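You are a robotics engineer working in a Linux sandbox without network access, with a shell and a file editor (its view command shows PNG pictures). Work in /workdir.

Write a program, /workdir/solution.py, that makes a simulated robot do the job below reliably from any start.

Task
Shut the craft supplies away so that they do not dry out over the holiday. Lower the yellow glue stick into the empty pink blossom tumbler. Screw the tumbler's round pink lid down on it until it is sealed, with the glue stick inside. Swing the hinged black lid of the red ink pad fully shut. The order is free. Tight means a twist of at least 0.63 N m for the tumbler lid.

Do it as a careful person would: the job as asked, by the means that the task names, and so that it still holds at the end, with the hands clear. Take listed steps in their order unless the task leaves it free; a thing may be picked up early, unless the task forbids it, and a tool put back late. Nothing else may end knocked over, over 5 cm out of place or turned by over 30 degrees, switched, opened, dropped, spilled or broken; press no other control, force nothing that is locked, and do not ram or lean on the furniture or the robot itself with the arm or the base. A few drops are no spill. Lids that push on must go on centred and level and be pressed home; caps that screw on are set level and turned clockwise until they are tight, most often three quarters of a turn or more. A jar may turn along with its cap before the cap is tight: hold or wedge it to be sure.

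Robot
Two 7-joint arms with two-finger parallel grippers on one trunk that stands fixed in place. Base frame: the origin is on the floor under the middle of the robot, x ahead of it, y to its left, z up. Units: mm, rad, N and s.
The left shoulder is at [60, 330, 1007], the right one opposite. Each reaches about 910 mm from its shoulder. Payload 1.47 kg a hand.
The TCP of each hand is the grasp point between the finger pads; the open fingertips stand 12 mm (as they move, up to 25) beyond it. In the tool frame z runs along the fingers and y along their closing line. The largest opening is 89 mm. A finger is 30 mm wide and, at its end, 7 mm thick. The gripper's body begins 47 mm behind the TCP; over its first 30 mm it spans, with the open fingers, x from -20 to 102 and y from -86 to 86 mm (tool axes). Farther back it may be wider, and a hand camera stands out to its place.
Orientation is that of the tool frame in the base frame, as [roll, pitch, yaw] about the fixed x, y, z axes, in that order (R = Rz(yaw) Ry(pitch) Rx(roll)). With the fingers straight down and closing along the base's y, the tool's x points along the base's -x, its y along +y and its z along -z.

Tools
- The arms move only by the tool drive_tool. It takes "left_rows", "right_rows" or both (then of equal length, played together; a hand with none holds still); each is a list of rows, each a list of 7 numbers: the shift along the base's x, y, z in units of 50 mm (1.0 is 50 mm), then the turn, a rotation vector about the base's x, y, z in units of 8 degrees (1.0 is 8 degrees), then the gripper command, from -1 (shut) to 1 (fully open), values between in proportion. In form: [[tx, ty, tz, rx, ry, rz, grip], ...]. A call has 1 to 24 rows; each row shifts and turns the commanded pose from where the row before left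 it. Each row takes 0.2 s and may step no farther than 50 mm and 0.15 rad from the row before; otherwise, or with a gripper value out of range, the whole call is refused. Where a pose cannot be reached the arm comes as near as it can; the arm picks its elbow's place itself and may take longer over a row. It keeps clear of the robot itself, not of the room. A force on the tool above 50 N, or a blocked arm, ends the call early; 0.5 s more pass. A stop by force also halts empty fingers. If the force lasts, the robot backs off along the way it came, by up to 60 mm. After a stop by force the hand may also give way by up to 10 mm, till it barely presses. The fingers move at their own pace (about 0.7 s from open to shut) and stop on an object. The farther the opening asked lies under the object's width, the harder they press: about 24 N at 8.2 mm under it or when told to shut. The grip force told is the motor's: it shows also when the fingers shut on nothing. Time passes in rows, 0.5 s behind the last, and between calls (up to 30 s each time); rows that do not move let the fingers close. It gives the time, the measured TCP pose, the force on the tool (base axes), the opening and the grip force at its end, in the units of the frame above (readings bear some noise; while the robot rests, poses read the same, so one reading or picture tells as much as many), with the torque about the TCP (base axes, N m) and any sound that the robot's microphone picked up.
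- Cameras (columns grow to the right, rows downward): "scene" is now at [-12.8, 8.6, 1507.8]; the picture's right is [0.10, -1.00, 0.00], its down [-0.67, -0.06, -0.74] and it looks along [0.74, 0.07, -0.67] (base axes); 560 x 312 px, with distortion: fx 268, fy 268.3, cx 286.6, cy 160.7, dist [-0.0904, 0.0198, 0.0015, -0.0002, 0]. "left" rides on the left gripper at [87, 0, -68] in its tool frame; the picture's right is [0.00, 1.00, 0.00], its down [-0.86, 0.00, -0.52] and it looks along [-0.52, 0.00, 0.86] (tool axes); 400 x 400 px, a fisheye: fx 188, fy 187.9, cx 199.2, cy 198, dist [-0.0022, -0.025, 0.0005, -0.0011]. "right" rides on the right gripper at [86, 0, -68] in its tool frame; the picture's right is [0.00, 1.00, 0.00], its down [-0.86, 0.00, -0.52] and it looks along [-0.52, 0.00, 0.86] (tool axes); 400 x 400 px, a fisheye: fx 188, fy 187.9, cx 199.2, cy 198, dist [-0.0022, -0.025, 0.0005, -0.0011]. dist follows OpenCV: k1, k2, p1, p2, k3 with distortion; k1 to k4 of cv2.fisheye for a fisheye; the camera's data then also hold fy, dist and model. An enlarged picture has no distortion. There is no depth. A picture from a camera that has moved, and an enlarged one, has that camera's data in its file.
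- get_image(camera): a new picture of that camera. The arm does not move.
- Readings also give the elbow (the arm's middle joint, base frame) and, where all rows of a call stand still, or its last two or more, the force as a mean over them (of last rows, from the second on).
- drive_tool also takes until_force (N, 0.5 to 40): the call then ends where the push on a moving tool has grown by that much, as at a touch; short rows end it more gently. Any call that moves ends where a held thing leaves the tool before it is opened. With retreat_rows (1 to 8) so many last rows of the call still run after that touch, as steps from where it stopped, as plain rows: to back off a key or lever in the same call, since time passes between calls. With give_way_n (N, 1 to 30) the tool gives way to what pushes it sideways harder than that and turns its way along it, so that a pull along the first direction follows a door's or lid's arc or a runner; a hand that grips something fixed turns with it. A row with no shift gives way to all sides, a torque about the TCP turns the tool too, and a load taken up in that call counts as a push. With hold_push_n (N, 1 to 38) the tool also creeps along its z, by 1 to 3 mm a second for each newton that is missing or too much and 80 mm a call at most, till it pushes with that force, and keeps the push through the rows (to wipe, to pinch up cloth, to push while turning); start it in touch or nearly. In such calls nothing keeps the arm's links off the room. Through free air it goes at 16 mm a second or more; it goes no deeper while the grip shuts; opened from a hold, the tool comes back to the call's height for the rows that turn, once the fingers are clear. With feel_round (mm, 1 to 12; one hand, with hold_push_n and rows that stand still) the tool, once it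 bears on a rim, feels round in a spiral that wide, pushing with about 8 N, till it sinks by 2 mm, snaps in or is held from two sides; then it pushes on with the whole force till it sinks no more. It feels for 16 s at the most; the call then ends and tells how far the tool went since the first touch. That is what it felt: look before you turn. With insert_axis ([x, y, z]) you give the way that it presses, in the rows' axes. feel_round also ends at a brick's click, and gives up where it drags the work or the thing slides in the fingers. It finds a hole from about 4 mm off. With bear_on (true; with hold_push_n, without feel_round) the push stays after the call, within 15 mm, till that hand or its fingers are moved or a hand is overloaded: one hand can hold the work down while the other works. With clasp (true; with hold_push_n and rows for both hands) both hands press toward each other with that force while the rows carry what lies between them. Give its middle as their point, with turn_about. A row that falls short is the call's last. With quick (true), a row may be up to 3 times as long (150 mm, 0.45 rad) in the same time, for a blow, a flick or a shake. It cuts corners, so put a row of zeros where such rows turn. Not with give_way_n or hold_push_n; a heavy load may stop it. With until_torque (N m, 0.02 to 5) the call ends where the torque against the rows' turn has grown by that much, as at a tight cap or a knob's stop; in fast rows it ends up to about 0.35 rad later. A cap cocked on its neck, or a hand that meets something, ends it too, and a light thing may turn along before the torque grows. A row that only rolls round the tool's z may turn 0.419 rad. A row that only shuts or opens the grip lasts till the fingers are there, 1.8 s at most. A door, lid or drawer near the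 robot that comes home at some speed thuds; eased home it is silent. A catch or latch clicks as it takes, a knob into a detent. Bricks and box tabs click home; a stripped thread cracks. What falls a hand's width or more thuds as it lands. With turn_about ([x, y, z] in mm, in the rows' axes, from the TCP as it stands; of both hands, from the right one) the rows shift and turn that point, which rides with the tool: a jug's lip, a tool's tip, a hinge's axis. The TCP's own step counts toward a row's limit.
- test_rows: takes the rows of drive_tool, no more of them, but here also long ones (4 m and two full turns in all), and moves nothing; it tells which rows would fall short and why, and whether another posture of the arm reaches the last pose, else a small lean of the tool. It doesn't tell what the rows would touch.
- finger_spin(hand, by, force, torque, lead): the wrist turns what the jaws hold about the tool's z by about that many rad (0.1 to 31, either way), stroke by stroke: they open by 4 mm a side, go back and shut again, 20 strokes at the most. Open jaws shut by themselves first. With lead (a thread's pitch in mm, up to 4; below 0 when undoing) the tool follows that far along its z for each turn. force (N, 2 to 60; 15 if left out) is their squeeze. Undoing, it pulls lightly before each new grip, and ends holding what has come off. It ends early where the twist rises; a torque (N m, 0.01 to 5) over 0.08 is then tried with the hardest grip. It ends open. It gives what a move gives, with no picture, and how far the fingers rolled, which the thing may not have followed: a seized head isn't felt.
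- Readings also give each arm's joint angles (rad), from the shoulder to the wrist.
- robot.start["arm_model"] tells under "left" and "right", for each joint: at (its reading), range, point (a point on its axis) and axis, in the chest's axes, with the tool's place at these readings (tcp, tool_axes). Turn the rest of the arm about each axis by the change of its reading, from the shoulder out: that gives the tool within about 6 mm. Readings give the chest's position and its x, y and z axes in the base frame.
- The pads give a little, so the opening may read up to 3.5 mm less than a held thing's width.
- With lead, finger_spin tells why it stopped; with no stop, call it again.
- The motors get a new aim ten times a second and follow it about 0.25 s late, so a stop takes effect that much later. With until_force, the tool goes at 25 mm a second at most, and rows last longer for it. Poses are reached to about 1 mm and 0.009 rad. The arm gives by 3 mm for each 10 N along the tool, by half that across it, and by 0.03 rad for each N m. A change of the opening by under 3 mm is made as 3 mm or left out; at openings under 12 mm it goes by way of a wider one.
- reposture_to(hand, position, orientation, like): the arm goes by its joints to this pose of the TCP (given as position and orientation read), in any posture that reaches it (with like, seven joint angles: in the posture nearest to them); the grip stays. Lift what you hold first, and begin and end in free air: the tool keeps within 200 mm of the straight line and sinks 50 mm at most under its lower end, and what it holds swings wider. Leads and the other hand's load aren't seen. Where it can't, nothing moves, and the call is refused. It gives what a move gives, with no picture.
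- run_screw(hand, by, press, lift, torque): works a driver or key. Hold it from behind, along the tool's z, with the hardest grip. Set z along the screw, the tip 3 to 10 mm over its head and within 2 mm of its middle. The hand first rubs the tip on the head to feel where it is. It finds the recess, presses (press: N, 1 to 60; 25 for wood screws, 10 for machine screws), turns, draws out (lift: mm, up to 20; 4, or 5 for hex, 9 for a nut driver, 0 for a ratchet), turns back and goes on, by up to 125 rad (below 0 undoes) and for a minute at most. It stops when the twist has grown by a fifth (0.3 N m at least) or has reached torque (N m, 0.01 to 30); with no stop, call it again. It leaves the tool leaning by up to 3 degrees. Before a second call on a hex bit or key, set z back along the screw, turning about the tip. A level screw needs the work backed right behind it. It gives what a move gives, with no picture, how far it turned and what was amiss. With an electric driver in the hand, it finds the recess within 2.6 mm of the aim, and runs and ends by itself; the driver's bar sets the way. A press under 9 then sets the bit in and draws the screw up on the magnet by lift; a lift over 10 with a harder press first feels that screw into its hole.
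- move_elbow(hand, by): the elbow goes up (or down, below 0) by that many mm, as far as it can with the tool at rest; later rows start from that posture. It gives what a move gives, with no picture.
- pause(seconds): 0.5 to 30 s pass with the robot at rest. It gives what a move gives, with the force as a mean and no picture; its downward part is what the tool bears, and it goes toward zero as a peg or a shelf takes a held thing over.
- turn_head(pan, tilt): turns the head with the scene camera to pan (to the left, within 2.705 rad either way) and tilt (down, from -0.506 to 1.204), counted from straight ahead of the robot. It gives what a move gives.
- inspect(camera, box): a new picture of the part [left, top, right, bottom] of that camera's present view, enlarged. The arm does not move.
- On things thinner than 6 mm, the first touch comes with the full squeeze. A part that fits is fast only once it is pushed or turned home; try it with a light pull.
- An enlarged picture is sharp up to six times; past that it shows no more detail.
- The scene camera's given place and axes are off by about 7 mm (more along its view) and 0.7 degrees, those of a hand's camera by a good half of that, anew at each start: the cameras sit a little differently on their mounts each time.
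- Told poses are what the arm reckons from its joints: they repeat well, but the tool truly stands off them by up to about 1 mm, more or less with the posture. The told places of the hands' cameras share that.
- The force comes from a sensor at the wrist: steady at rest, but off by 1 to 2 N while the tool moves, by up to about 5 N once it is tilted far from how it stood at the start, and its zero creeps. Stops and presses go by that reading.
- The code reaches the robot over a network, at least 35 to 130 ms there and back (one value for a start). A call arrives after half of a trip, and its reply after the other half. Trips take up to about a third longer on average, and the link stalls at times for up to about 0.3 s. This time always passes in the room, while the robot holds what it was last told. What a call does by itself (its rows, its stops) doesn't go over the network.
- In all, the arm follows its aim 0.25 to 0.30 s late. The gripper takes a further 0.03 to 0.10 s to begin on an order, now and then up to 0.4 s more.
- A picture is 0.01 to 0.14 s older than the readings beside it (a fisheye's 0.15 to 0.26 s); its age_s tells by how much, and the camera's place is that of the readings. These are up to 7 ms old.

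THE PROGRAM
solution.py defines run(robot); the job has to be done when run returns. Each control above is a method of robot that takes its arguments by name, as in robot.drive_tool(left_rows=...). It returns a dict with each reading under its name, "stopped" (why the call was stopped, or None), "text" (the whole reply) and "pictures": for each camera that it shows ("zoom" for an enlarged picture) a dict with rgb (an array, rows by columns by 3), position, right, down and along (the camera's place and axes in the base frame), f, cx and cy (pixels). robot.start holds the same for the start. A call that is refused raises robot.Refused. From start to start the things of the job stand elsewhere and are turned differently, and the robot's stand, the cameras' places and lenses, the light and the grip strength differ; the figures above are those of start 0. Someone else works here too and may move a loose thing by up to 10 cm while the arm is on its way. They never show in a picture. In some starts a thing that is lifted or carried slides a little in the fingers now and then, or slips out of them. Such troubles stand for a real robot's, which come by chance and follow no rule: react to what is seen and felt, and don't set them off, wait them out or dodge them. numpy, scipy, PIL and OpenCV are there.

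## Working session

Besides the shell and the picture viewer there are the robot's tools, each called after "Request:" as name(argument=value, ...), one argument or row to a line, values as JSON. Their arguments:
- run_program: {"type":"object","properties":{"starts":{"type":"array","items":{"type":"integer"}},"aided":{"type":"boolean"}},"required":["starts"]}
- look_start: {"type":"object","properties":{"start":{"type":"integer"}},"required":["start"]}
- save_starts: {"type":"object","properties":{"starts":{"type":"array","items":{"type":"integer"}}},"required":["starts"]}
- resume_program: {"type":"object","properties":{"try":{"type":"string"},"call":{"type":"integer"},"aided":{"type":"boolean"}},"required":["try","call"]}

Start 0 reads:
time: 0.0
left_position: [349.8, 176.3, 1130.0]
left_orientation: [3.14, -0.001, 3.14]
left_force: [0.0, 0.0, 0.0]
left_ft_torque: [0.0, 0.0, 0.0]
left_width: 88.8
left_grip_force: 0.2
left_joint angles: [0.949, -0.513, -0.321, 2.021, -0.157, 1.614, -2.482]
left_elbow: [15.0, 421.0, 1287.0]
right_position: [348.0, -179.8, 1173.6]
right_orientation: [-3.14, 0.0, -3.141]
right_force: [0.0, 0.0, 0.0]
right_ft_torque: [0.0, 0.0, 0.0]
right_width: 88.8
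right_grip_force: 0.1
right_joint angles: [1.168, -0.518, -0.447, 1.862, -0.22, 1.752, -2.407]
right_elbow: [39.9, -435.0, 1285.0]
chest position: [-0.1, -0.1, 1006.8]
chest axes: [[1.0, -0.0002, 0.0], [0.0002, 1.0, 0.0], [0.0, 0.0, 1.0]]
head pan, tilt: [0.096, 0.735]
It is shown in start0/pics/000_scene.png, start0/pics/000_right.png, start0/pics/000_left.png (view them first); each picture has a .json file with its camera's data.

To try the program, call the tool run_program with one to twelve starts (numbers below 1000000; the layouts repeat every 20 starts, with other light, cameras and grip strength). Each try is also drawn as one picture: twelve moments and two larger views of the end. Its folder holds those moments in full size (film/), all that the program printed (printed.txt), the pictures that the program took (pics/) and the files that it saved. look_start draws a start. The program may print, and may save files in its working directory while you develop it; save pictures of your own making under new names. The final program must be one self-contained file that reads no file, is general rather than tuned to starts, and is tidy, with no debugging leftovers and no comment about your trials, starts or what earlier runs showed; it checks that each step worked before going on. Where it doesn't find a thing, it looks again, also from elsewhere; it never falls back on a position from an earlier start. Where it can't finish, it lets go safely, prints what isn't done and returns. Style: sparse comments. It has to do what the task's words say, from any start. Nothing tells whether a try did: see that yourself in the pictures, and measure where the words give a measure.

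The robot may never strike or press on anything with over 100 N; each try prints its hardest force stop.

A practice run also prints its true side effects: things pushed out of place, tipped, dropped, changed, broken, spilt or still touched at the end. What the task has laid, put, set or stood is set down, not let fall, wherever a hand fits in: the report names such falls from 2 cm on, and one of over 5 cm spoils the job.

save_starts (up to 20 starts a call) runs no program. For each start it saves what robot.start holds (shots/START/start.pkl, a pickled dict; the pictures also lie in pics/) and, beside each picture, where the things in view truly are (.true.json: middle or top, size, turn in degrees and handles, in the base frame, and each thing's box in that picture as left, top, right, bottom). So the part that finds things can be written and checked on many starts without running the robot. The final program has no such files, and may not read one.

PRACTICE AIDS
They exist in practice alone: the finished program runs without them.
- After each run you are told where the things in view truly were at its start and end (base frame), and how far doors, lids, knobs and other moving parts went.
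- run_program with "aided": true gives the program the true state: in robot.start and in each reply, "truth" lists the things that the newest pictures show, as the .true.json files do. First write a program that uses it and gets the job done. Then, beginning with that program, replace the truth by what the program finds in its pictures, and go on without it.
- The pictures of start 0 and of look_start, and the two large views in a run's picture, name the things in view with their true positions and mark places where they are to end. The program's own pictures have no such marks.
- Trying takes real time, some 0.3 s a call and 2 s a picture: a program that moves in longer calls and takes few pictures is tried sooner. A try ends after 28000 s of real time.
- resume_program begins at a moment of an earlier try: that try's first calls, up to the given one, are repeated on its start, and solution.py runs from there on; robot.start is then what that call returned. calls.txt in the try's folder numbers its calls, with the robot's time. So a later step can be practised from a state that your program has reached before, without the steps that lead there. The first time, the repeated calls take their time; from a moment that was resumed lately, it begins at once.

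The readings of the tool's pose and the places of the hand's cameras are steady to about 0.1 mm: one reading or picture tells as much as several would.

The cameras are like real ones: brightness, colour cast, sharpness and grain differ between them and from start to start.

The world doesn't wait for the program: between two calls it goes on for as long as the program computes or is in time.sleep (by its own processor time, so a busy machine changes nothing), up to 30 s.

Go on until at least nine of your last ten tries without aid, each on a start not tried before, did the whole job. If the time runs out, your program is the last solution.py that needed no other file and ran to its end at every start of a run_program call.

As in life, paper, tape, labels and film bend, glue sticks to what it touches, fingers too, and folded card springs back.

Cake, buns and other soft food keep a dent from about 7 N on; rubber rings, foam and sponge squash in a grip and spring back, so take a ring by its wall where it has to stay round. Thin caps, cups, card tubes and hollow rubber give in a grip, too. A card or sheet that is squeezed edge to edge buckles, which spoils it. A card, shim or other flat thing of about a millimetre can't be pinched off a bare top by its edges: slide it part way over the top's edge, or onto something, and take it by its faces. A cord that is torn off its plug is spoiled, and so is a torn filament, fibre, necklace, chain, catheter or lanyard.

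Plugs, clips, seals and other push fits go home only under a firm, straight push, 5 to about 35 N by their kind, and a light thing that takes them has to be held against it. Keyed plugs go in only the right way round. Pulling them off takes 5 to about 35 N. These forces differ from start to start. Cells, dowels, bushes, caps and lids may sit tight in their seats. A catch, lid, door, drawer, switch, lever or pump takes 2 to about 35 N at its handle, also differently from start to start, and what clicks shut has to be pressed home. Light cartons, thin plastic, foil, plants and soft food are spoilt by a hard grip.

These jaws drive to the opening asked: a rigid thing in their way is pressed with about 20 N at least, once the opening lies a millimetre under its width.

```bash
cd /workdir; ls -laR . | head -50; cat start0/pics/*.json; nproc; python3 -c "import cv2, scipy, numpy; print(cv2.__version__, scipy.__version__, numpy.__version__)"; pip list 2>/dev/null
```

```text
.:
total 16
drwxr-xr-x  4 agent agent 4096 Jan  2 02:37 .
drwxr-xr-x 22 root  root  4096 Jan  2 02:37 ..
drwxr-xr-x  2 agent agent 4096 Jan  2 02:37 pics
drwxr-xr-x  3 agent agent 4096 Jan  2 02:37 start0

./pics:
total 8
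drwxr-xr-x 2 agent agent 4096 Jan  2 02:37 .
drwxr-xr-x 4 agent agent 4096 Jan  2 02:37 ..

./start0:
total 12
drwxr-xr-x 3 agent agent 4096 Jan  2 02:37 .
drwxr-xr-x 4 agent agent 4096 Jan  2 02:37 ..
drwxr-xr-x 2 agent agent 4096 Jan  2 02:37 pics

./start0/pics:
total 676
drwxr-xr-x 2 agent agent   4096 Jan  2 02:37 .
drwxr-xr-x 3 agent agent   4096 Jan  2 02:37 ..
-rw-r--r-- 1 agent agent    269 Jan  1  1970 000_left.json
-rw-r--r-- 1 agent agent 220091 Jan  1  1970 000_left.png
-rw-r--r-- 1 agent agent    273 Jan  1  1970 000_right.json
-rw-r--r-- 1 agent agent 239902 Jan  1  1970 000_right.png
-rw-r--r-- 1 agent agent    272 Jan  1  1970 000_scene.json
-rw-r--r-- 1 agent agent 207736 Jan  1  1970 000_scene.png
{"position": [264.3, 177.0, 1197.6], "right": [0.0005, 1.0, 0.0011], "down": [0.8576, -0.001, 0.5143], "along": [0.5143, 0.0007, -0.8576], "f": 188.0, "cx": 199.2, "cy": 198.0, "fy": 187.9, "dist": [-0.0022, -0.025, 0.0005, -0.0011], "model": "fisheye", "age_s": 0.196}{"position": [260.8, -179.7, 1242.3], "right": [-0.0004, 1.0, -0.0008], "down": [0.8575, 0.0008, 0.5144], "along": [0.5144, -0.0006, -0.8575], "f": 188.0, "cx": 199.2, "cy": 198.0, "fy": 187.9, "dist": [-0.0022, -0.025, 0.0005, -0.0011], "model": "fisheye", "age_s": 0.231}{"position": [-12.8, 8.6, 1507.8], "right": [0.0957, -0.9954, 0.0], "down": [-0.6671, -0.0641, -0.7422], "along": [0.7388, 0.071, -0.6702], "f": 268.0, "cx": 286.6, "cy": 160.7, "fy": 268.3, "dist": [-0.0904, 0.0198, 0.0015, -0.0002, 0], "model": "radial", "age_s": 0.022}2
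4.12.0 1.16.1 2.3.5
```

View /workdir/start0/pics/000_scene.png

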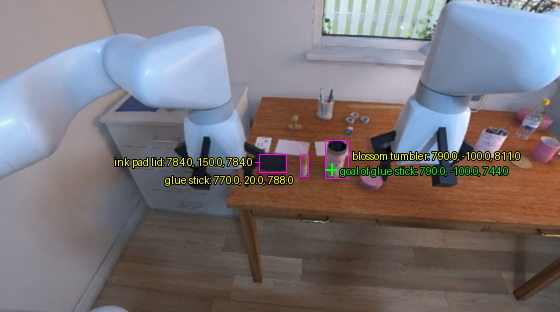

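View /workdir/start0/pics/000_right.png

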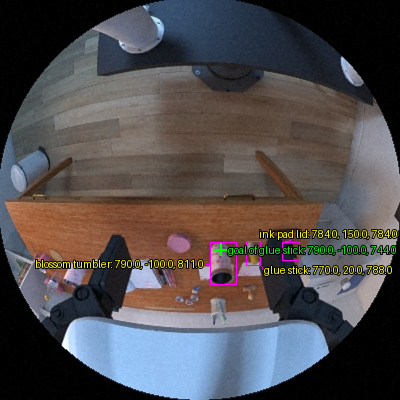

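View /workdir/start0/pics/000_left.png

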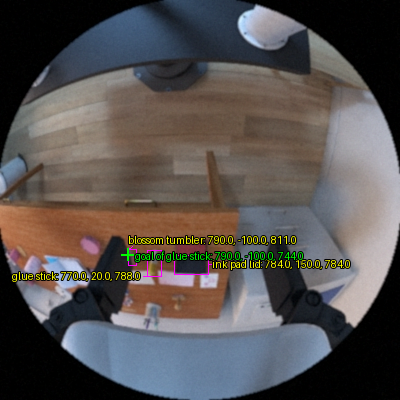

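Request:
save_starts(
  starts=[0,1,2,3,4,5,6,7,8,9,10,11,12,13,14,15,16,17,18,19],
)

```text
shots/0: start.pkl, pics/000_scene.true.json, pics/000_right.true.json, pics/000_left.true.json
shots/1: start.pkl, pics/000_scene.true.json, pics/000_right.true.json, pics/000_left.true.json
shots/2: start.pkl, pics/000_scene.true.json, pics/000_right.true.json, pics/000_left.true.json
shots/3: start.pkl, pics/000_scene.true.json, pics/000_right.true.json, pics/000_left.true.json
shots/4: start.pkl, pics/000_scene.true.json, pics/000_right.true.json, pics/000_left.true.json
shots/5: start.pkl, pics/000_scene.true.json, pics/000_right.true.json, pics/000_left.true.json
shots/6: start.pkl, pics/000_scene.true.json, pics/000_right.true.json, pics/000_left.true.json
shots/7: start.pkl, pics/000_scene.true.json, pics/000_right.true.json, pics/000_left.true.json
shots/8: start.pkl, pics/000_scene.true.json, pics/000_right.true.json, pics/000_left.true.json
shots/9: start.pkl, pics/000_scene.true.json, pics/000_right.true.json, pics/000_left.true.json
shots/10: start.pkl, pics/000_scene.true.json, pics/000_right.true.json, pics/000_left.true.json
shots/11: start.pkl, pics/000_scene.true.json, pics/000_right.true.json, pics/000_left.true.json
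shots/12: start.pkl, pics/000_scene.true.json, pics/000_right.true.json, pics/000_left.true.json
shots/13: start.pkl, pics/000_scene.true.json, pics/000_right.true.json, pics/000_left.true.json
shots/14: start.pkl, pics/000_scene.true.json, pics/000_right.true.json, pics/000_left.true.json
shots/15: start.pkl, pics/000_scene.true.json, pics/000_right.true.json, pics/000_left.true.json
shots/16: start.pkl, pics/000_scene.true.json, pics/000_right.true.json, pics/000_left.true.json
shots/17: start.pkl, pics/000_scene.true.json, pics/000_right.true.json, pics/000_left.true.json
shots/18: start.pkl, pics/000_scene.true.json, pics/000_right.true.json, pics/000_left.true.json
shots/19: start.pkl, pics/000_scene.true.json, pics/000_right.true.json, pics/000_left.true.json
```

```bash
cd /workdir; ls -R shots/0; cat shots/0/pics/000_scene.true.json; echo; python3 -c "
import pickle
d=pickle.load(open('shots/0/start.pkl','rb'))
for k,v in d.items():
    if k=='pictures':
        for c,p in v.items(): print(c,{a:(b.shape if a=='rgb' else b) for a,b in p.items()})
    else: print(k,repr(v))
"
```

```text
shots/0:
pics
start.pkl

shots/0/pics:
000_left.json
000_left.png
000_left.true.json
000_right.json
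000_right.png
000_right.true.json
000_scene.json
000_scene.png
000_scene.true.json
{"time_s": 0.0, "things": [{"name": "glue stick", "centre": [770.0, 20.0, 788.0], "size": [25.0, 24.0, 97.0], "yaw": -90.0, "tilt": 0, "foot_top_z": [740.0, 837.0], "box": [300, 154, 308, 176]}, {"name": "tumbler", "top": [790.0, -100.0, 744.0], "size": [46.0, 46.0], "yaw": -90.0}, {"name": "blossom tumbler", "centre": [790.0, -100.0, 811.0], "size": [78.0, 76.0, 142.0], "yaw": -90.0, "tilt": 0, "foot_top_z": [740.0, 882.0], "box": [325, 140, 348, 178]}, {"name": "ink pad lid", "centre": [784.0, 150.0, 784.0], "handles": [[787.0, 150.0, 819.0]], "moves": "turns", "axis": [0.0, 1.0, 0.0], "pivot": [771.0, 150.0, 748.0], "now": 100.6, "shut_open": [0.0, 180.0], "box": [259, 154, 286, 172]}]}
stopped None
text 'time: 0.0\nleft_position: [349.8, 176.3, 1130.0]\nleft_orientation: [3.14, -0.001, 3.14]\nleft_force: [0.0, 0.0, 0.0]\nleft_ft_torque: [0.0, 0.0, 0.0]\nleft_width: 88.8\nleft_grip_force: 0.2\nleft_joint angles: [0.949, -0.513, -0.321, 2.021, -0.157, 1.614, -2.482]\nleft_elbow: [15.0, 421.0, 1287.0]\nright_position: [348.0, -179.8, 1173.6]\nright_orientation: [-3.14, 0.0, -3.141]\nright_force: [0.0, 0.0, 0.0]\nright_ft_torque: [0.0, 0.0, 0.0]\nright_width: 88.8\nright_grip_force: 0.1\nright_joint angles: [1.168, -0.518, -0.447, 1.862, -0.22, 1.752, -2.407]\nright_elbow: [39.9, -435.0, 1285.0]\nchest position: [-0.1, -0.1, 1006.8]\nchest axes: [[1.0, -0.0002, 0.0], [0.0002, 1.0, 0.0], [0.0, 0.0, 1.0]]\nhead pan, tilt: [0.096, 0.735]'
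time 0.0
left_position [349.8, 176.3, 1130.0]
left_orientation [3.14, -0.001, 3.14]
left_force [0.0, 0.0, 0.0]
left_ft_torque [0.0, 0.0, 0.0]
left_width 88.8
left_grip_force 0.2
left_joint angles [0.949, -0.513, -0.321, 2.021, -0.157, 1.614, -2.482]
left_elbow [15.0, 421.0, 1287.0]
right_position [348.0, -179.8, 1173.6]
right_orientation [-3.14, 0.0, -3.141]
right_force [0.0, 0.0, 0.0]
right_ft_torque [0.0, 0.0, 0.0]
right_width 88.8
right_grip_force 0.1
right_joint angles [1.168, -0.518, -0.447, 1.862, -0.22, 1.752, -2.407]
right_elbow [39.9, -435.0, 1285.0]
chest position [-0.1, -0.1, 1006.8]
chest axes [[1.0, -0.0002, 0.0], [0.0002, 1.0, 0.0], [0.0, 0.0, 1.0]]
head pan, tilt [0.096, 0.735]
scene {'position': array([ -12.8,    8.6, 1507.8]), 'right': array([ 0.0957, -0.9954,  0.    ]), 'down': array([-0.6671, -0.0641, -0.7422]), 'along': array([ 0.7388,  0.071 , -0.6702]), 'f': 268.0, 'cx': 286.6, 'cy': 160.7, 'fy': 268.3, 'dist': array([-0.0904,  0.0198,  0.0015, -0.0002,  0.    ]), 'model': 'radial', 'age_s': 0.022, 'rgb': (312, 560, 3)}
right {'position': array([ 260.8, -179.7, 1242.3]), 'right': array([-4.e-04,  1.e+00, -8.e-04]), 'down': array([8.575e-01, 8.000e-04, 5.144e-01]), 'along': array([ 5.144e-01, -6.000e-04, -8.575e-01]), 'f': 188.0, 'cx': 199.2, 'cy': 198.0, 'fy': 187.9, 'dist': array([-0.0022, -0.025 ,  0.0005, -0.0011]), 'model': 'fisheye', 'age_s': 0.231, 'rgb': (400, 400, 3)}
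left {'position': array([ 264.3,  177. , 1197.6]), 'right': array([5.0e-04, 1.0e+00, 1.1e-03]), 'down': array([ 0.8576, -0.001 ,  0.5143]), 'along': array([ 5.143e-01,  7.000e-04, -8.576e-01]), 'f': 188.0, 'cx': 199.2, 'cy': 198.0, 'fy': 187.9, 'dist': array([-0.0022, -0.025 ,  0.0005, -0.0011]), 'model': 'fisheye', 'age_s': 0.196, 'rgb': (400, 400, 3)}
arm_model {'left': {'at': [0.95016, -0.51365, -0.32166, 2.02057, -0.15638, 1.61356, -2.48116], 'range': [[-3.05433, 3.05433], [-2.02458, 2.05949], [-3.05433, 3.05433], [-0.05236, 3.15905], [-3.05433, 3.05433], [-1.65806, 3.10669], [-3.05433, 3.05433]], 'point': [[60.0, 330.0, 0.0], [60.0, 330.0, 0.0], [-23.7, 447.1, 255.2], [15.0, 421.5, 279.7], [290.0, 222.8, 370.3], [290.0, 222.8, 370.3], [349.9, 176.3, 273.1]], 'axis': [[0.0, 0.0, -1.0], [0.8135, 0.5816, 0.0], [0.2858, -0.3997, -0.871], [0.6116, 0.7758, -0.1554], [-0.7887, 0.6135, -0.0412], [0.614, 0.7893, 0.0002], [0.0011, -0.0011, 1.0]], 'slides': [False, False, False, False, False, False, False], 'tcp': [349.7, 176.4, 123.3], 'tool_axes': [[-1.0, 0.0007, 0.0011], [0.0007, 1.0, 0.0011], [-0.0011, 0.0011, -1.0]]}, 'right': {'at': [1.16832, -0.51801, -0.44698, 1.86174, -0.21974, 1.75161, -2.40768], 'range': [[-3.05433, 3.05433], [-2.02458, 2.05949], [-3.05433, 3.05433], [-0.05236, 3.15905], [-3.05433, 3.05433], [-1.65806, 3.10669], [-3.05433, 3.05433]], 'point': [[60.0, -330.0, 0.0], [60.0, -330.0, 0.0], [3.2, -463.5, 254.6], [40.2, -434.5, 278.0], [291.7, -230.4, 413.6], [291.7, -230.4, 413.6], [348.0, -179.6, 316.5]], 'axis': [[0.0, 0.0, 1.0], [-0.9201, 0.3916, 0.0], [-0.1939, -0.4556, 0.8688], [-0.6826, 0.6987, 0.2141], [0.7306, 0.6591, 0.1785], [-0.6698, 0.7426, -0.0004], [-0.0007, -0.0011, -1.0]], 'slides': [False, False, False, False, False, False, False], 'tcp':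 [347.9, -179.8, 166.7], 'tool_axes': [[-1.0, 0.0, 0.0007], [0.0, 1.0, -0.0011], [-0.0007, -0.0011, -1.0]]}}
```

```bash
cd /workdir; python3 -c "
import json,pickle
for s in range(20):
    seen={}
    for c in ['scene','left','right']:
        for t in json.load(open(f'shots/{s}/pics/000_{c}.true.json'))['things']:
            t.pop('box',None)
            seen[t['name']]=t
    d=pickle.load(open(f'shots/{s}/start.pkl','rb'))
    print(s, d['left_position'], d['right_position'], d['head pan, tilt'], d['chest position'])
    for t in seen.values(): print('   ',t)
"
python3 -c "
from PIL import Image
for k in range(2):
    im=Image.new('RGB',(560*3,312*4))
    for i in range(10):
        s=k*10+i
        im.paste(Image.open(f'shots/{s}/pics/000_scene.png'),((i%3)*560,(i//3)*312))
    im.save(f'pics/m{k}.png')
"
```

```text
0 [349.8, 176.3, 1130.0] [348.0, -179.8, 1173.6] [0.096, 0.735] [-0.1, -0.1, 1006.8]
    {'name': 'glue stick', 'centre': [770.0, 20.0, 788.0], 'size': [25.0, 24.0, 97.0], 'yaw': -90.0, 'tilt': 0, 'foot_top_z': [740.0, 837.0]}
    {'name': 'tumbler', 'top': [790.0, -100.0, 744.0], 'size': [46.0, 46.0], 'yaw': -90.0}
    {'name': 'blossom tumbler', 'centre': [790.0, -100.0, 811.0], 'size': [78.0, 76.0, 142.0], 'yaw': -90.0, 'tilt': 0, 'foot_top_z': [740.0, 882.0]}
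    {'name': 'ink pad lid', 'centre': [784.0, 150.0, 784.0], 'handles': [[787.0, 150.0, 819.0]], 'moves': 'turns', 'axis': [0.0, 1.0, 0.0], 'pivot': [771.0, 150.0, 748.0], 'now': 100.6, 'shut_open': [0.0, 180.0]}
1 [373.9, 116.7, 1123.1] [345.0, -185.5, 1161.9] [0.133, 0.901] [-0.0, -0.1, 1007.1]
    {'name': 'glue stick', 'centre': [770.0, -30.0, 788.0], 'size': [25.0, 24.0, 97.0], 'yaw': -90.0, 'tilt': 0, 'foot_top_z': [740.0, 837.0]}
    {'name': 'tumbler', 'top': [790.0, -150.0, 744.0], 'size': [46.0, 46.0], 'yaw': -90.0}
    {'name': 'blossom tumbler', 'centre': [790.0, -150.0, 811.0], 'size': [78.0, 76.0, 142.0], 'yaw': -90.0, 'tilt': 0, 'foot_top_z': [740.0, 882.0]}
    {'name': 'ink pad lid', 'centre': [784.0, 100.0, 784.0], 'handles': [[787.0, 100.0, 819.0]], 'moves': 'turns', 'axis': [0.0, 1.0, 0.0], 'pivot': [771.0, 100.0, 748.0], 'now': 100.6, 'shut_open': [0.0, 180.0]}
2 [326.1, 217.8, 1164.6] [383.2, -82.7, 1172.7] [-0.164, 0.801] [-0.1, -0.1, 1006.9]
    {'name': 'glue stick', 'centre': [720.0, 120.0, 788.0], 'size': [25.0, 24.0, 97.0], 'yaw': -90.0, 'tilt': 0, 'foot_top_z': [740.0, 837.0]}
    {'name': 'tumbler', 'top': [740.0, 0.0, 744.0], 'size': [46.0, 46.0], 'yaw': -90.0}
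    {'name': 'blossom tumbler', 'centre': [740.0, 0.0, 811.0], 'size': [78.0, 76.0, 142.0], 'yaw': -90.0, 'tilt': 0, 'foot_top_z': [740.0, 882.0]}
    {'name': 'ink pad lid', 'centre': [734.0, 250.0, 784.0], 'handles': [[737.0, 250.0, 819.0]], 'moves': 'turns', 'axis': [0.0, 1.0, 0.0], 'pivot': [721.0, 250.0, 748.0], 'now': 100.6, 'shut_open': [0.0, 180.0]}
3 [363.9, 145.0, 1192.0] [353.5, -167.1, 1103.6] [0.278, 0.911] [-0.0, -0.1, 1007.1]
    {'name': 'glue stick', 'centre': [620.0, 70.0, 788.0], 'size': [25.0, 24.0, 97.0], 'yaw': -90.0, 'tilt': 0, 'foot_top_z': [740.0, 837.0]}
    {'name': 'tumbler', 'top': [640.0, -50.0, 744.0], 'size': [46.0, 46.0], 'yaw': -90.0}
    {'name': 'blossom tumbler', 'centre': [640.0, -50.0, 811.0], 'size': [78.0, 76.0, 142.0], 'yaw': -90.0, 'tilt': 0, 'foot_top_z': [740.0, 882.0]}
    {'name': 'ink pad lid', 'centre': [634.0, 200.0, 784.0], 'handles': [[637.0, 200.0, 819.0]], 'moves': 'turns', 'axis': [0.0, 1.0, 0.0], 'pivot': [621.0, 200.0, 748.0], 'now': 100.6, 'shut_open': [0.0, 180.0]}
    {'name': 'tumbler lid', 'centre': [600.0, -200.0, 751.0], 'size': [87.0, 87.0, 23.0], 'yaw': -90.0, 'tilt': 0, 'foot_top_z': [740.0, 763.0]}
4 [382.2, 85.0, 1190.8] [388.0, -252.1, 1123.7] [-0.361, 0.965] [-0.1, -0.2, 1007.0]
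    {'name': 'glue stick', 'centre': [720.0, -30.0, 788.0], 'size': [25.0, 24.0, 97.0], 'yaw': -90.0, 'tilt': 0, 'foot_top_z': [740.0, 837.0]}
    {'name': 'tumbler', 'top': [740.0, -150.0, 744.0], 'size': [46.0, 46.0], 'yaw': -90.0}
    {'name': 'blossom tumbler', 'centre': [740.0, -150.0, 811.0], 'size': [78.0, 76.0, 142.0], 'yaw': -90.0, 'tilt': 0, 'foot_top_z': [740.0, 882.0]}
    {'name': 'ink pad lid', 'centre': [734.0, 100.0, 784.0], 'handles': [[737.0, 100.0, 819.0]], 'moves': 'turns', 'axis': [0.0, 1.0, 0.0], 'pivot': [721.0, 100.0, 748.0], 'now': 100.6, 'shut_open': [0.0, 180.0]}
5 [362.6, 148.1, 1181.2] [350.0, -175.2, 1100.3] [-0.23, 0.871] [-0.1, -0.0, 1007.0]
    {'name': 'glue stick', 'centre': [620.0, 20.0, 788.0], 'size': [25.0, 24.0, 97.0], 'yaw': -90.0, 'tilt': 0, 'foot_top_z': [740.0, 837.0]}
    {'name': 'tumbler', 'top': [640.0, -100.0, 744.0], 'size': [46.0, 46.0], 'yaw': -90.0}
    {'name': 'blossom tumbler', 'centre': [640.0, -100.0, 811.0], 'size': [78.0, 76.0, 142.0], 'yaw': -90.0, 'tilt': 0, 'foot_top_z': [740.0, 882.0]}
    {'name': 'ink pad lid', 'centre': [634.0, 150.0, 784.0], 'handles': [[637.0, 150.0, 819.0]], 'moves': 'turns', 'axis': [0.0, 1.0, 0.0], 'pivot': [621.0, 150.0, 748.0], 'now': 100.6, 'shut_open': [0.0, 180.0]}
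    {'name': 'tumbler lid', 'centre': [600.0, -250.0, 751.0], 'size': [87.0, 87.0, 23.0], 'yaw': -90.0, 'tilt': 0, 'foot_top_z': [740.0, 763.0]}
6 [335.7, 201.7, 1150.1] [359.1, -156.8, 1150.4] [0.117, 0.658] [0.0, -0.0, 1006.8]
    {'name': 'glue stick', 'centre': [670.0, 70.0, 788.0], 'size': [25.0, 24.0, 97.0], 'yaw': -90.0, 'tilt': 0, 'foot_top_z': [740.0, 837.0]}
    {'name': 'blossom tumbler', 'centre': [690.0, -50.0, 811.0], 'size': [78.0, 76.0, 142.0], 'yaw': -90.0, 'tilt': 0, 'foot_top_z': [740.0, 882.0]}
    {'name': 'ink pad lid', 'centre': [684.0, 200.0, 784.0], 'handles': [[687.0, 200.0, 819.0]], 'moves': 'turns', 'axis': [0.0, 1.0, 0.0], 'pivot': [671.0, 200.0, 748.0], 'now': 100.6, 'shut_open': [0.0, 180.0]}
7 [361.6, 153.0, 1116.3] [355.2, -164.2, 1121.1] [0.12, 0.962] [0.1, 0.1, 1007.1]
    {'name': 'glue stick', 'centre': [670.0, -30.0, 788.0], 'size': [25.0, 24.0, 97.0], 'yaw': -90.0, 'tilt': 0, 'foot_top_z': [740.0, 837.0]}
    {'name': 'tumbler', 'top': [690.0, -150.0, 744.0], 'size': [46.0, 46.0], 'yaw': -90.0}
    {'name': 'blossom tumbler', 'centre': [690.0, -150.0, 811.0], 'size': [78.0, 76.0, 142.0], 'yaw': -90.0, 'tilt': 0, 'foot_top_z': [740.0, 882.0]}
    {'name': 'ink pad lid', 'centre': [684.0, 100.0, 784.0], 'handles': [[687.0, 100.0, 819.0]], 'moves': 'turns', 'axis': [0.0, 1.0, 0.0], 'pivot': [671.0, 100.0, 748.0], 'now': 100.6, 'shut_open': [0.0, 180.0]}
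8 [337.8, 198.3, 1119.1] [384.3, -75.3, 1113.9] [0.38, 0.651] [-0.2, -0.1, 1007.2]
    {'name': 'glue stick', 'centre': [720.0, 170.0, 788.0], 'size': [25.0, 24.0, 97.0], 'yaw': -90.0, 'tilt': 0, 'foot_top_z': [740.0, 837.0]}
    {'name': 'tumbler', 'top': [740.0, 50.0, 744.0], 'size': [46.0, 46.0], 'yaw': -90.0}
    {'name': 'blossom tumbler', 'centre': [740.0, 50.0, 811.0], 'size': [78.0, 76.0, 142.0], 'yaw': -90.0, 'tilt': 0, 'foot_top_z': [740.0, 882.0]}
    {'name': 'ink pad lid', 'centre': [734.0, 300.0, 784.0], 'handles': [[737.0, 300.0, 819.0]], 'moves': 'turns', 'axis': [0.0, 1.0, 0.0], 'pivot': [721.0, 300.0, 748.0], 'now': 100.6, 'shut_open': [0.0, 180.0]}
9 [401.9, 229.7, 1114.1] [355.2, -163.8, 1185.4] [0.168, 0.984] [-0.2, -0.1, 1007.0]
    {'name': 'glue stick', 'centre': [620.0, 70.0, 788.0], 'size': [25.0, 24.0, 97.0], 'yaw': -90.0, 'tilt': 0, 'foot_top_z': [740.0, 837.0]}
    {'name': 'tumbler', 'top': [640.0, -50.0, 744.0], 'size': [46.0, 46.0], 'yaw': -90.0}
    {'name': 'blossom tumbler', 'centre': [640.0, -50.0, 811.0], 'size': [78.0, 76.0, 142.0], 'yaw': -90.0, 'tilt': 0, 'foot_top_z': [740.0, 882.0]}
    {'name': 'ink pad lid', 'centre': [634.0, 200.0, 784.0], 'handles': [[637.0, 200.0, 819.0]], 'moves': 'turns', 'axis': [0.0, 1.0, 0.0], 'pivot': [621.0, 200.0, 748.0], 'now': 100.6, 'shut_open': [0.0, 180.0]}
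    {'name': 'ink pad', 'centre': [584.0, 200.0, 747.0], 'size': [110.0, 72.0, 14.0], 'yaw': -90.0, 'tilt': 0, 'foot_top_z': [740.0, 754.0]}
10 [417.7, 198.8, 1104.2] [344.9, -186.3, 1129.6] [-0.003, 0.618] [-0.0, 0.1, 1007.1]
    {'name': 'glue stick', 'centre': [620.0, 20.0, 788.0], 'size': [25.0, 24.0, 97.0], 'yaw': -90.0, 'tilt': 0, 'foot_top_z': [740.0, 837.0]}
    {'name': 'tumbler', 'top': [640.0, -100.0, 744.0], 'size': [46.0, 46.0], 'yaw': -90.0}
    {'name': 'blossom tumbler', 'centre': [640.0, -100.0, 811.0], 'size': [78.0, 76.0, 142.0], 'yaw': -90.0, 'tilt': 0, 'foot_top_z': [740.0, 882.0]}
    {'name': 'ink pad lid', 'centre': [634.0, 150.0, 784.0], 'handles': [[637.0, 150.0, 819.0]], 'moves': 'turns', 'axis': [0.0, 1.0, 0.0], 'pivot': [621.0, 150.0, 748.0], 'now': 100.6, 'shut_open': [0.0, 180.0]}
    {'name': 'ink pad', 'centre': [584.0, 150.0, 747.0], 'size': [110.0, 72.0, 14.0], 'yaw': -90.0, 'tilt': 0, 'foot_top_z': [740.0, 754.0]}
11 [356.0, 164.0, 1136.5] [360.7, -152.2, 1162.7] [-0.007, 0.742] [0.1, -0.0, 1007.1]
    {'name': 'glue stick', 'centre': [770.0, 70.0, 788.0], 'size': [25.0, 24.0, 97.0], 'yaw': -90.0, 'tilt': 0, 'foot_top_z': [740.0, 837.0]}
    {'name': 'tumbler', 'top': [790.0, -50.0, 744.0], 'size': [46.0, 46.0], 'yaw': -90.0}
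    {'name': 'blossom tumbler', 'centre': [790.0, -50.0, 811.0], 'size': [78.0, 76.0, 142.0], 'yaw': -90.0, 'tilt': 0, 'foot_top_z': [740.0, 882.0]}
    {'name': 'ink pad lid', 'centre': [784.0, 200.0, 784.0], 'handles': [[787.0, 200.0, 819.0]], 'moves': 'turns', 'axis': [0.0, 1.0, 0.0], 'pivot': [771.0, 200.0, 748.0], 'now': 100.6, 'shut_open': [0.0, 180.0]}
12 [357.6, 160.3, 1174.8] [364.9, -142.4, 1113.1] [0.279, 0.88] [0.1, -0.0, 1007.2]
    {'name': 'glue stick', 'centre': [720.0, 20.0, 788.0], 'size': [25.0, 24.0, 97.0], 'yaw': -90.0, 'tilt': 0, 'foot_top_z': [740.0, 837.0]}
    {'name': 'tumbler', 'top': [740.0, -100.0, 744.0], 'size': [46.0, 46.0], 'yaw': -90.0}
    {'name': 'blossom tumbler', 'centre': [740.0, -100.0, 811.0], 'size': [78.0, 76.0, 142.0], 'yaw': -90.0, 'tilt': 0, 'foot_top_z': [740.0, 882.0]}
    {'name': 'ink pad lid', 'centre': [734.0, 150.0, 784.0], 'handles': [[737.0, 150.0, 819.0]], 'moves': 'turns', 'axis': [0.0, 1.0, 0.0], 'pivot': [721.0, 150.0, 748.0], 'now': 100.6, 'shut_open': [0.0, 180.0]}
13 [363.6, 145.5, 1129.5] [370.0, -128.8, 1151.9] [0.038, 0.567] [0.0, 0.0, 1007.0]
    {'name': 'glue stick', 'centre': [720.0, 70.0, 788.0], 'size': [25.0, 24.0, 97.0], 'yaw': -90.0, 'tilt': 0, 'foot_top_z': [740.0, 837.0]}
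    {'name': 'tumbler', 'top': [740.0, -50.0, 744.0], 'size': [46.0, 46.0], 'yaw': -90.0}
    {'name': 'blossom tumbler', 'centre': [740.0, -50.0, 811.0], 'size': [78.0, 76.0, 142.0], 'yaw': -90.0, 'tilt': 0, 'foot_top_z': [740.0, 882.0]}
    {'name': 'ink pad lid', 'centre': [734.0, 200.0, 784.0], 'handles': [[737.0, 200.0, 819.0]], 'moves': 'turns', 'axis': [0.0, 1.0, 0.0], 'pivot': [721.0, 200.0, 748.0], 'now': 100.6, 'shut_open': [0.0, 180.0]}
14 [329.6, 211.1, 1185.8] [381.4, -89.1, 1138.2] [0.126, 0.778] [0.1, 0.1, 1006.9]
    {'name': 'glue stick', 'centre': [570.0, 120.0, 788.0], 'size': [25.0, 24.0, 97.0], 'yaw': -90.0, 'tilt': 0, 'foot_top_z': [740.0, 837.0]}
    {'name': 'blossom tumbler', 'centre': [590.0, 0.0, 811.0], 'size': [78.0, 76.0, 142.0], 'yaw': -90.0, 'tilt': 0, 'foot_top_z': [740.0, 882.0]}
    {'name': 'ink pad lid', 'centre': [584.0, 250.0, 784.0], 'handles': [[587.0, 250.0, 819.0]], 'moves': 'turns', 'axis': [0.0, 1.0, 0.0], 'pivot': [571.0, 250.0, 748.0], 'now': 100.6, 'shut_open': [0.0, 180.0]}
    {'name': 'tumbler lid', 'centre': [550.0, -150.0, 751.0], 'size': [87.0, 87.0, 23.0], 'yaw': -90.0, 'tilt': 0, 'foot_top_z': [740.0, 763.0]}
15 [341.6, 191.2, 1167.2] [375.6, -110.7, 1152.0] [-0.197, 0.941] [0.0, 0.1, 1007.1]
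    {'name': 'glue stick', 'centre': [720.0, 120.0, 788.0], 'size': [25.0, 24.0, 97.0], 'yaw': -90.0, 'tilt': 0, 'foot_top_z': [740.0, 837.0]}
    {'name': 'tumbler', 'top': [740.0, 0.0, 744.0], 'size': [46.0, 46.0], 'yaw': -90.0}
    {'name': 'blossom tumbler', 'centre': [740.0, 0.0, 811.0], 'size': [78.0, 76.0, 142.0], 'yaw': -90.0, 'tilt': 0, 'foot_top_z': [740.0, 882.0]}
    {'name': 'ink pad lid', 'centre': [734.0, 250.0, 784.0], 'handles': [[737.0, 250.0, 819.0]], 'moves': 'turns', 'axis': [0.0, 1.0, 0.0], 'pivot': [721.0, 250.0, 748.0], 'now': 100.6, 'shut_open': [0.0, 180.0]}
16 [357.3, 160.2, 1184.4] [366.8, -136.8, 1143.5] [0.155, 1.023] [-0.0, -0.0, 1007.1]
    {'name': 'glue stick', 'centre': [620.0, 20.0, 788.0], 'size': [25.0, 24.0, 97.0], 'yaw': -90.0, 'tilt': 0, 'foot_top_z': [740.0, 837.0]}
    {'name': 'tumbler', 'top': [640.0, -100.0, 744.0], 'size': [46.0, 46.0], 'yaw': -90.0}
    {'name': 'blossom tumbler', 'centre': [640.0, -100.0, 811.0], 'size': [78.0, 76.0, 142.0], 'yaw': -90.0, 'tilt': 0, 'foot_top_z': [740.0, 882.0]}
    {'name': 'ink pad lid', 'centre': [634.0, 150.0, 784.0], 'handles': [[637.0, 150.0, 819.0]], 'moves': 'turns', 'axis': [0.0, 1.0, 0.0], 'pivot': [621.0, 150.0, 748.0], 'now': 100.6, 'shut_open': [0.0, 180.0]}
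17 [319.9, 226.2, 1151.4] [381.0, -89.9, 1140.3] [-0.014, 0.651] [-0.0, 0.1, 1007.0]
    {'name': 'glue stick', 'centre': [670.0, 120.0, 788.0], 'size': [25.0, 24.0, 97.0], 'yaw': -90.0, 'tilt': 0, 'foot_top_z': [740.0, 837.0]}
    {'name': 'tumbler', 'top': [690.0, 0.0, 744.0], 'size': [46.0, 46.0], 'yaw': -90.0}
    {'name': 'blossom tumbler', 'centre': [690.0, 0.0, 811.0], 'size': [78.0, 76.0, 142.0], 'yaw': -90.0, 'tilt': 0, 'foot_top_z': [740.0, 882.0]}
    {'name': 'ink pad lid', 'centre': [684.0, 250.0, 784.0], 'handles': [[687.0, 250.0, 819.0]], 'moves': 'turns', 'axis': [0.0, 1.0, 0.0], 'pivot': [671.0, 250.0, 748.0], 'now': 100.6, 'shut_open': [0.0, 180.0]}
18 [374.5, 114.4, 1125.5] [355.6, -163.9, 1116.6] [-0.321, 0.888] [-0.1, -0.0, 1006.9]
    {'name': 'glue stick', 'centre': [570.0, -30.0, 788.0], 'size': [25.0, 24.0, 97.0], 'yaw': -90.0, 'tilt': 0, 'foot_top_z': [740.0, 837.0]}
    {'name': 'tumbler', 'top': [590.0, -150.0, 744.0], 'size': [46.0, 46.0], 'yaw': -90.0}
    {'name': 'blossom tumbler', 'centre': [590.0, -150.0, 811.0], 'size': [78.0, 76.0, 142.0], 'yaw': -90.0, 'tilt': 0, 'foot_top_z': [740.0, 882.0]}
    {'name': 'ink pad lid', 'centre': [584.0, 100.0, 784.0], 'handles': [[587.0, 100.0, 819.0]], 'moves': 'turns', 'axis': [0.0, 1.0, 0.0], 'pivot': [571.0, 100.0, 748.0], 'now': 100.6, 'shut_open': [0.0, 180.0]}
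    {'name': 'ink pad', 'centre': [534.0, 100.0, 747.0], 'size': [110.0, 72.0, 14.0], 'yaw': -90.0, 'tilt': 0, 'foot_top_z': [740.0, 754.0]}
    {'name': 'tumbler lid', 'centre': [550.0, -300.0, 751.0], 'size': [87.0, 87.0, 23.0], 'yaw': -90.0, 'tilt': 0, 'foot_top_z': [740.0, 763.0]}
19 [345.5, 184.2, 1170.7] [384.3, -73.9, 1118.7] [0.082, 0.782] [-0.2, 0.1, 1007.0]
    {'name': 'glue stick', 'centre': [620.0, 120.0, 788.0], 'size': [25.0, 24.0, 97.0], 'yaw': -90.0, 'tilt': 0, 'foot_top_z': [740.0, 837.0]}
    {'name': 'blossom tumbler', 'centre': [640.0, 0.0, 811.0], 'size': [78.0, 76.0, 142.0], 'yaw': -90.0, 'tilt': 0, 'foot_top_z': [740.0, 882.0]}
    {'name': 'ink pad lid', 'centre': [634.0, 250.0, 784.0], 'handles': [[637.0, 250.0, 819.0]], 'moves': 'turns', 'axis': [0.0, 1.0, 0.0], 'pivot': [621.0, 250.0, 748.0], 'now': 100.6, 'shut_open': [0.0, 180.0]}
    {'name': 'tumbler lid', 'centre': [600.0, -150.0, 751.0], 'size': [87.0, 87.0, 23.0], 'yaw': -90.0, 'tilt': 0, 'foot_top_z': [740.0, 763.0]}
```

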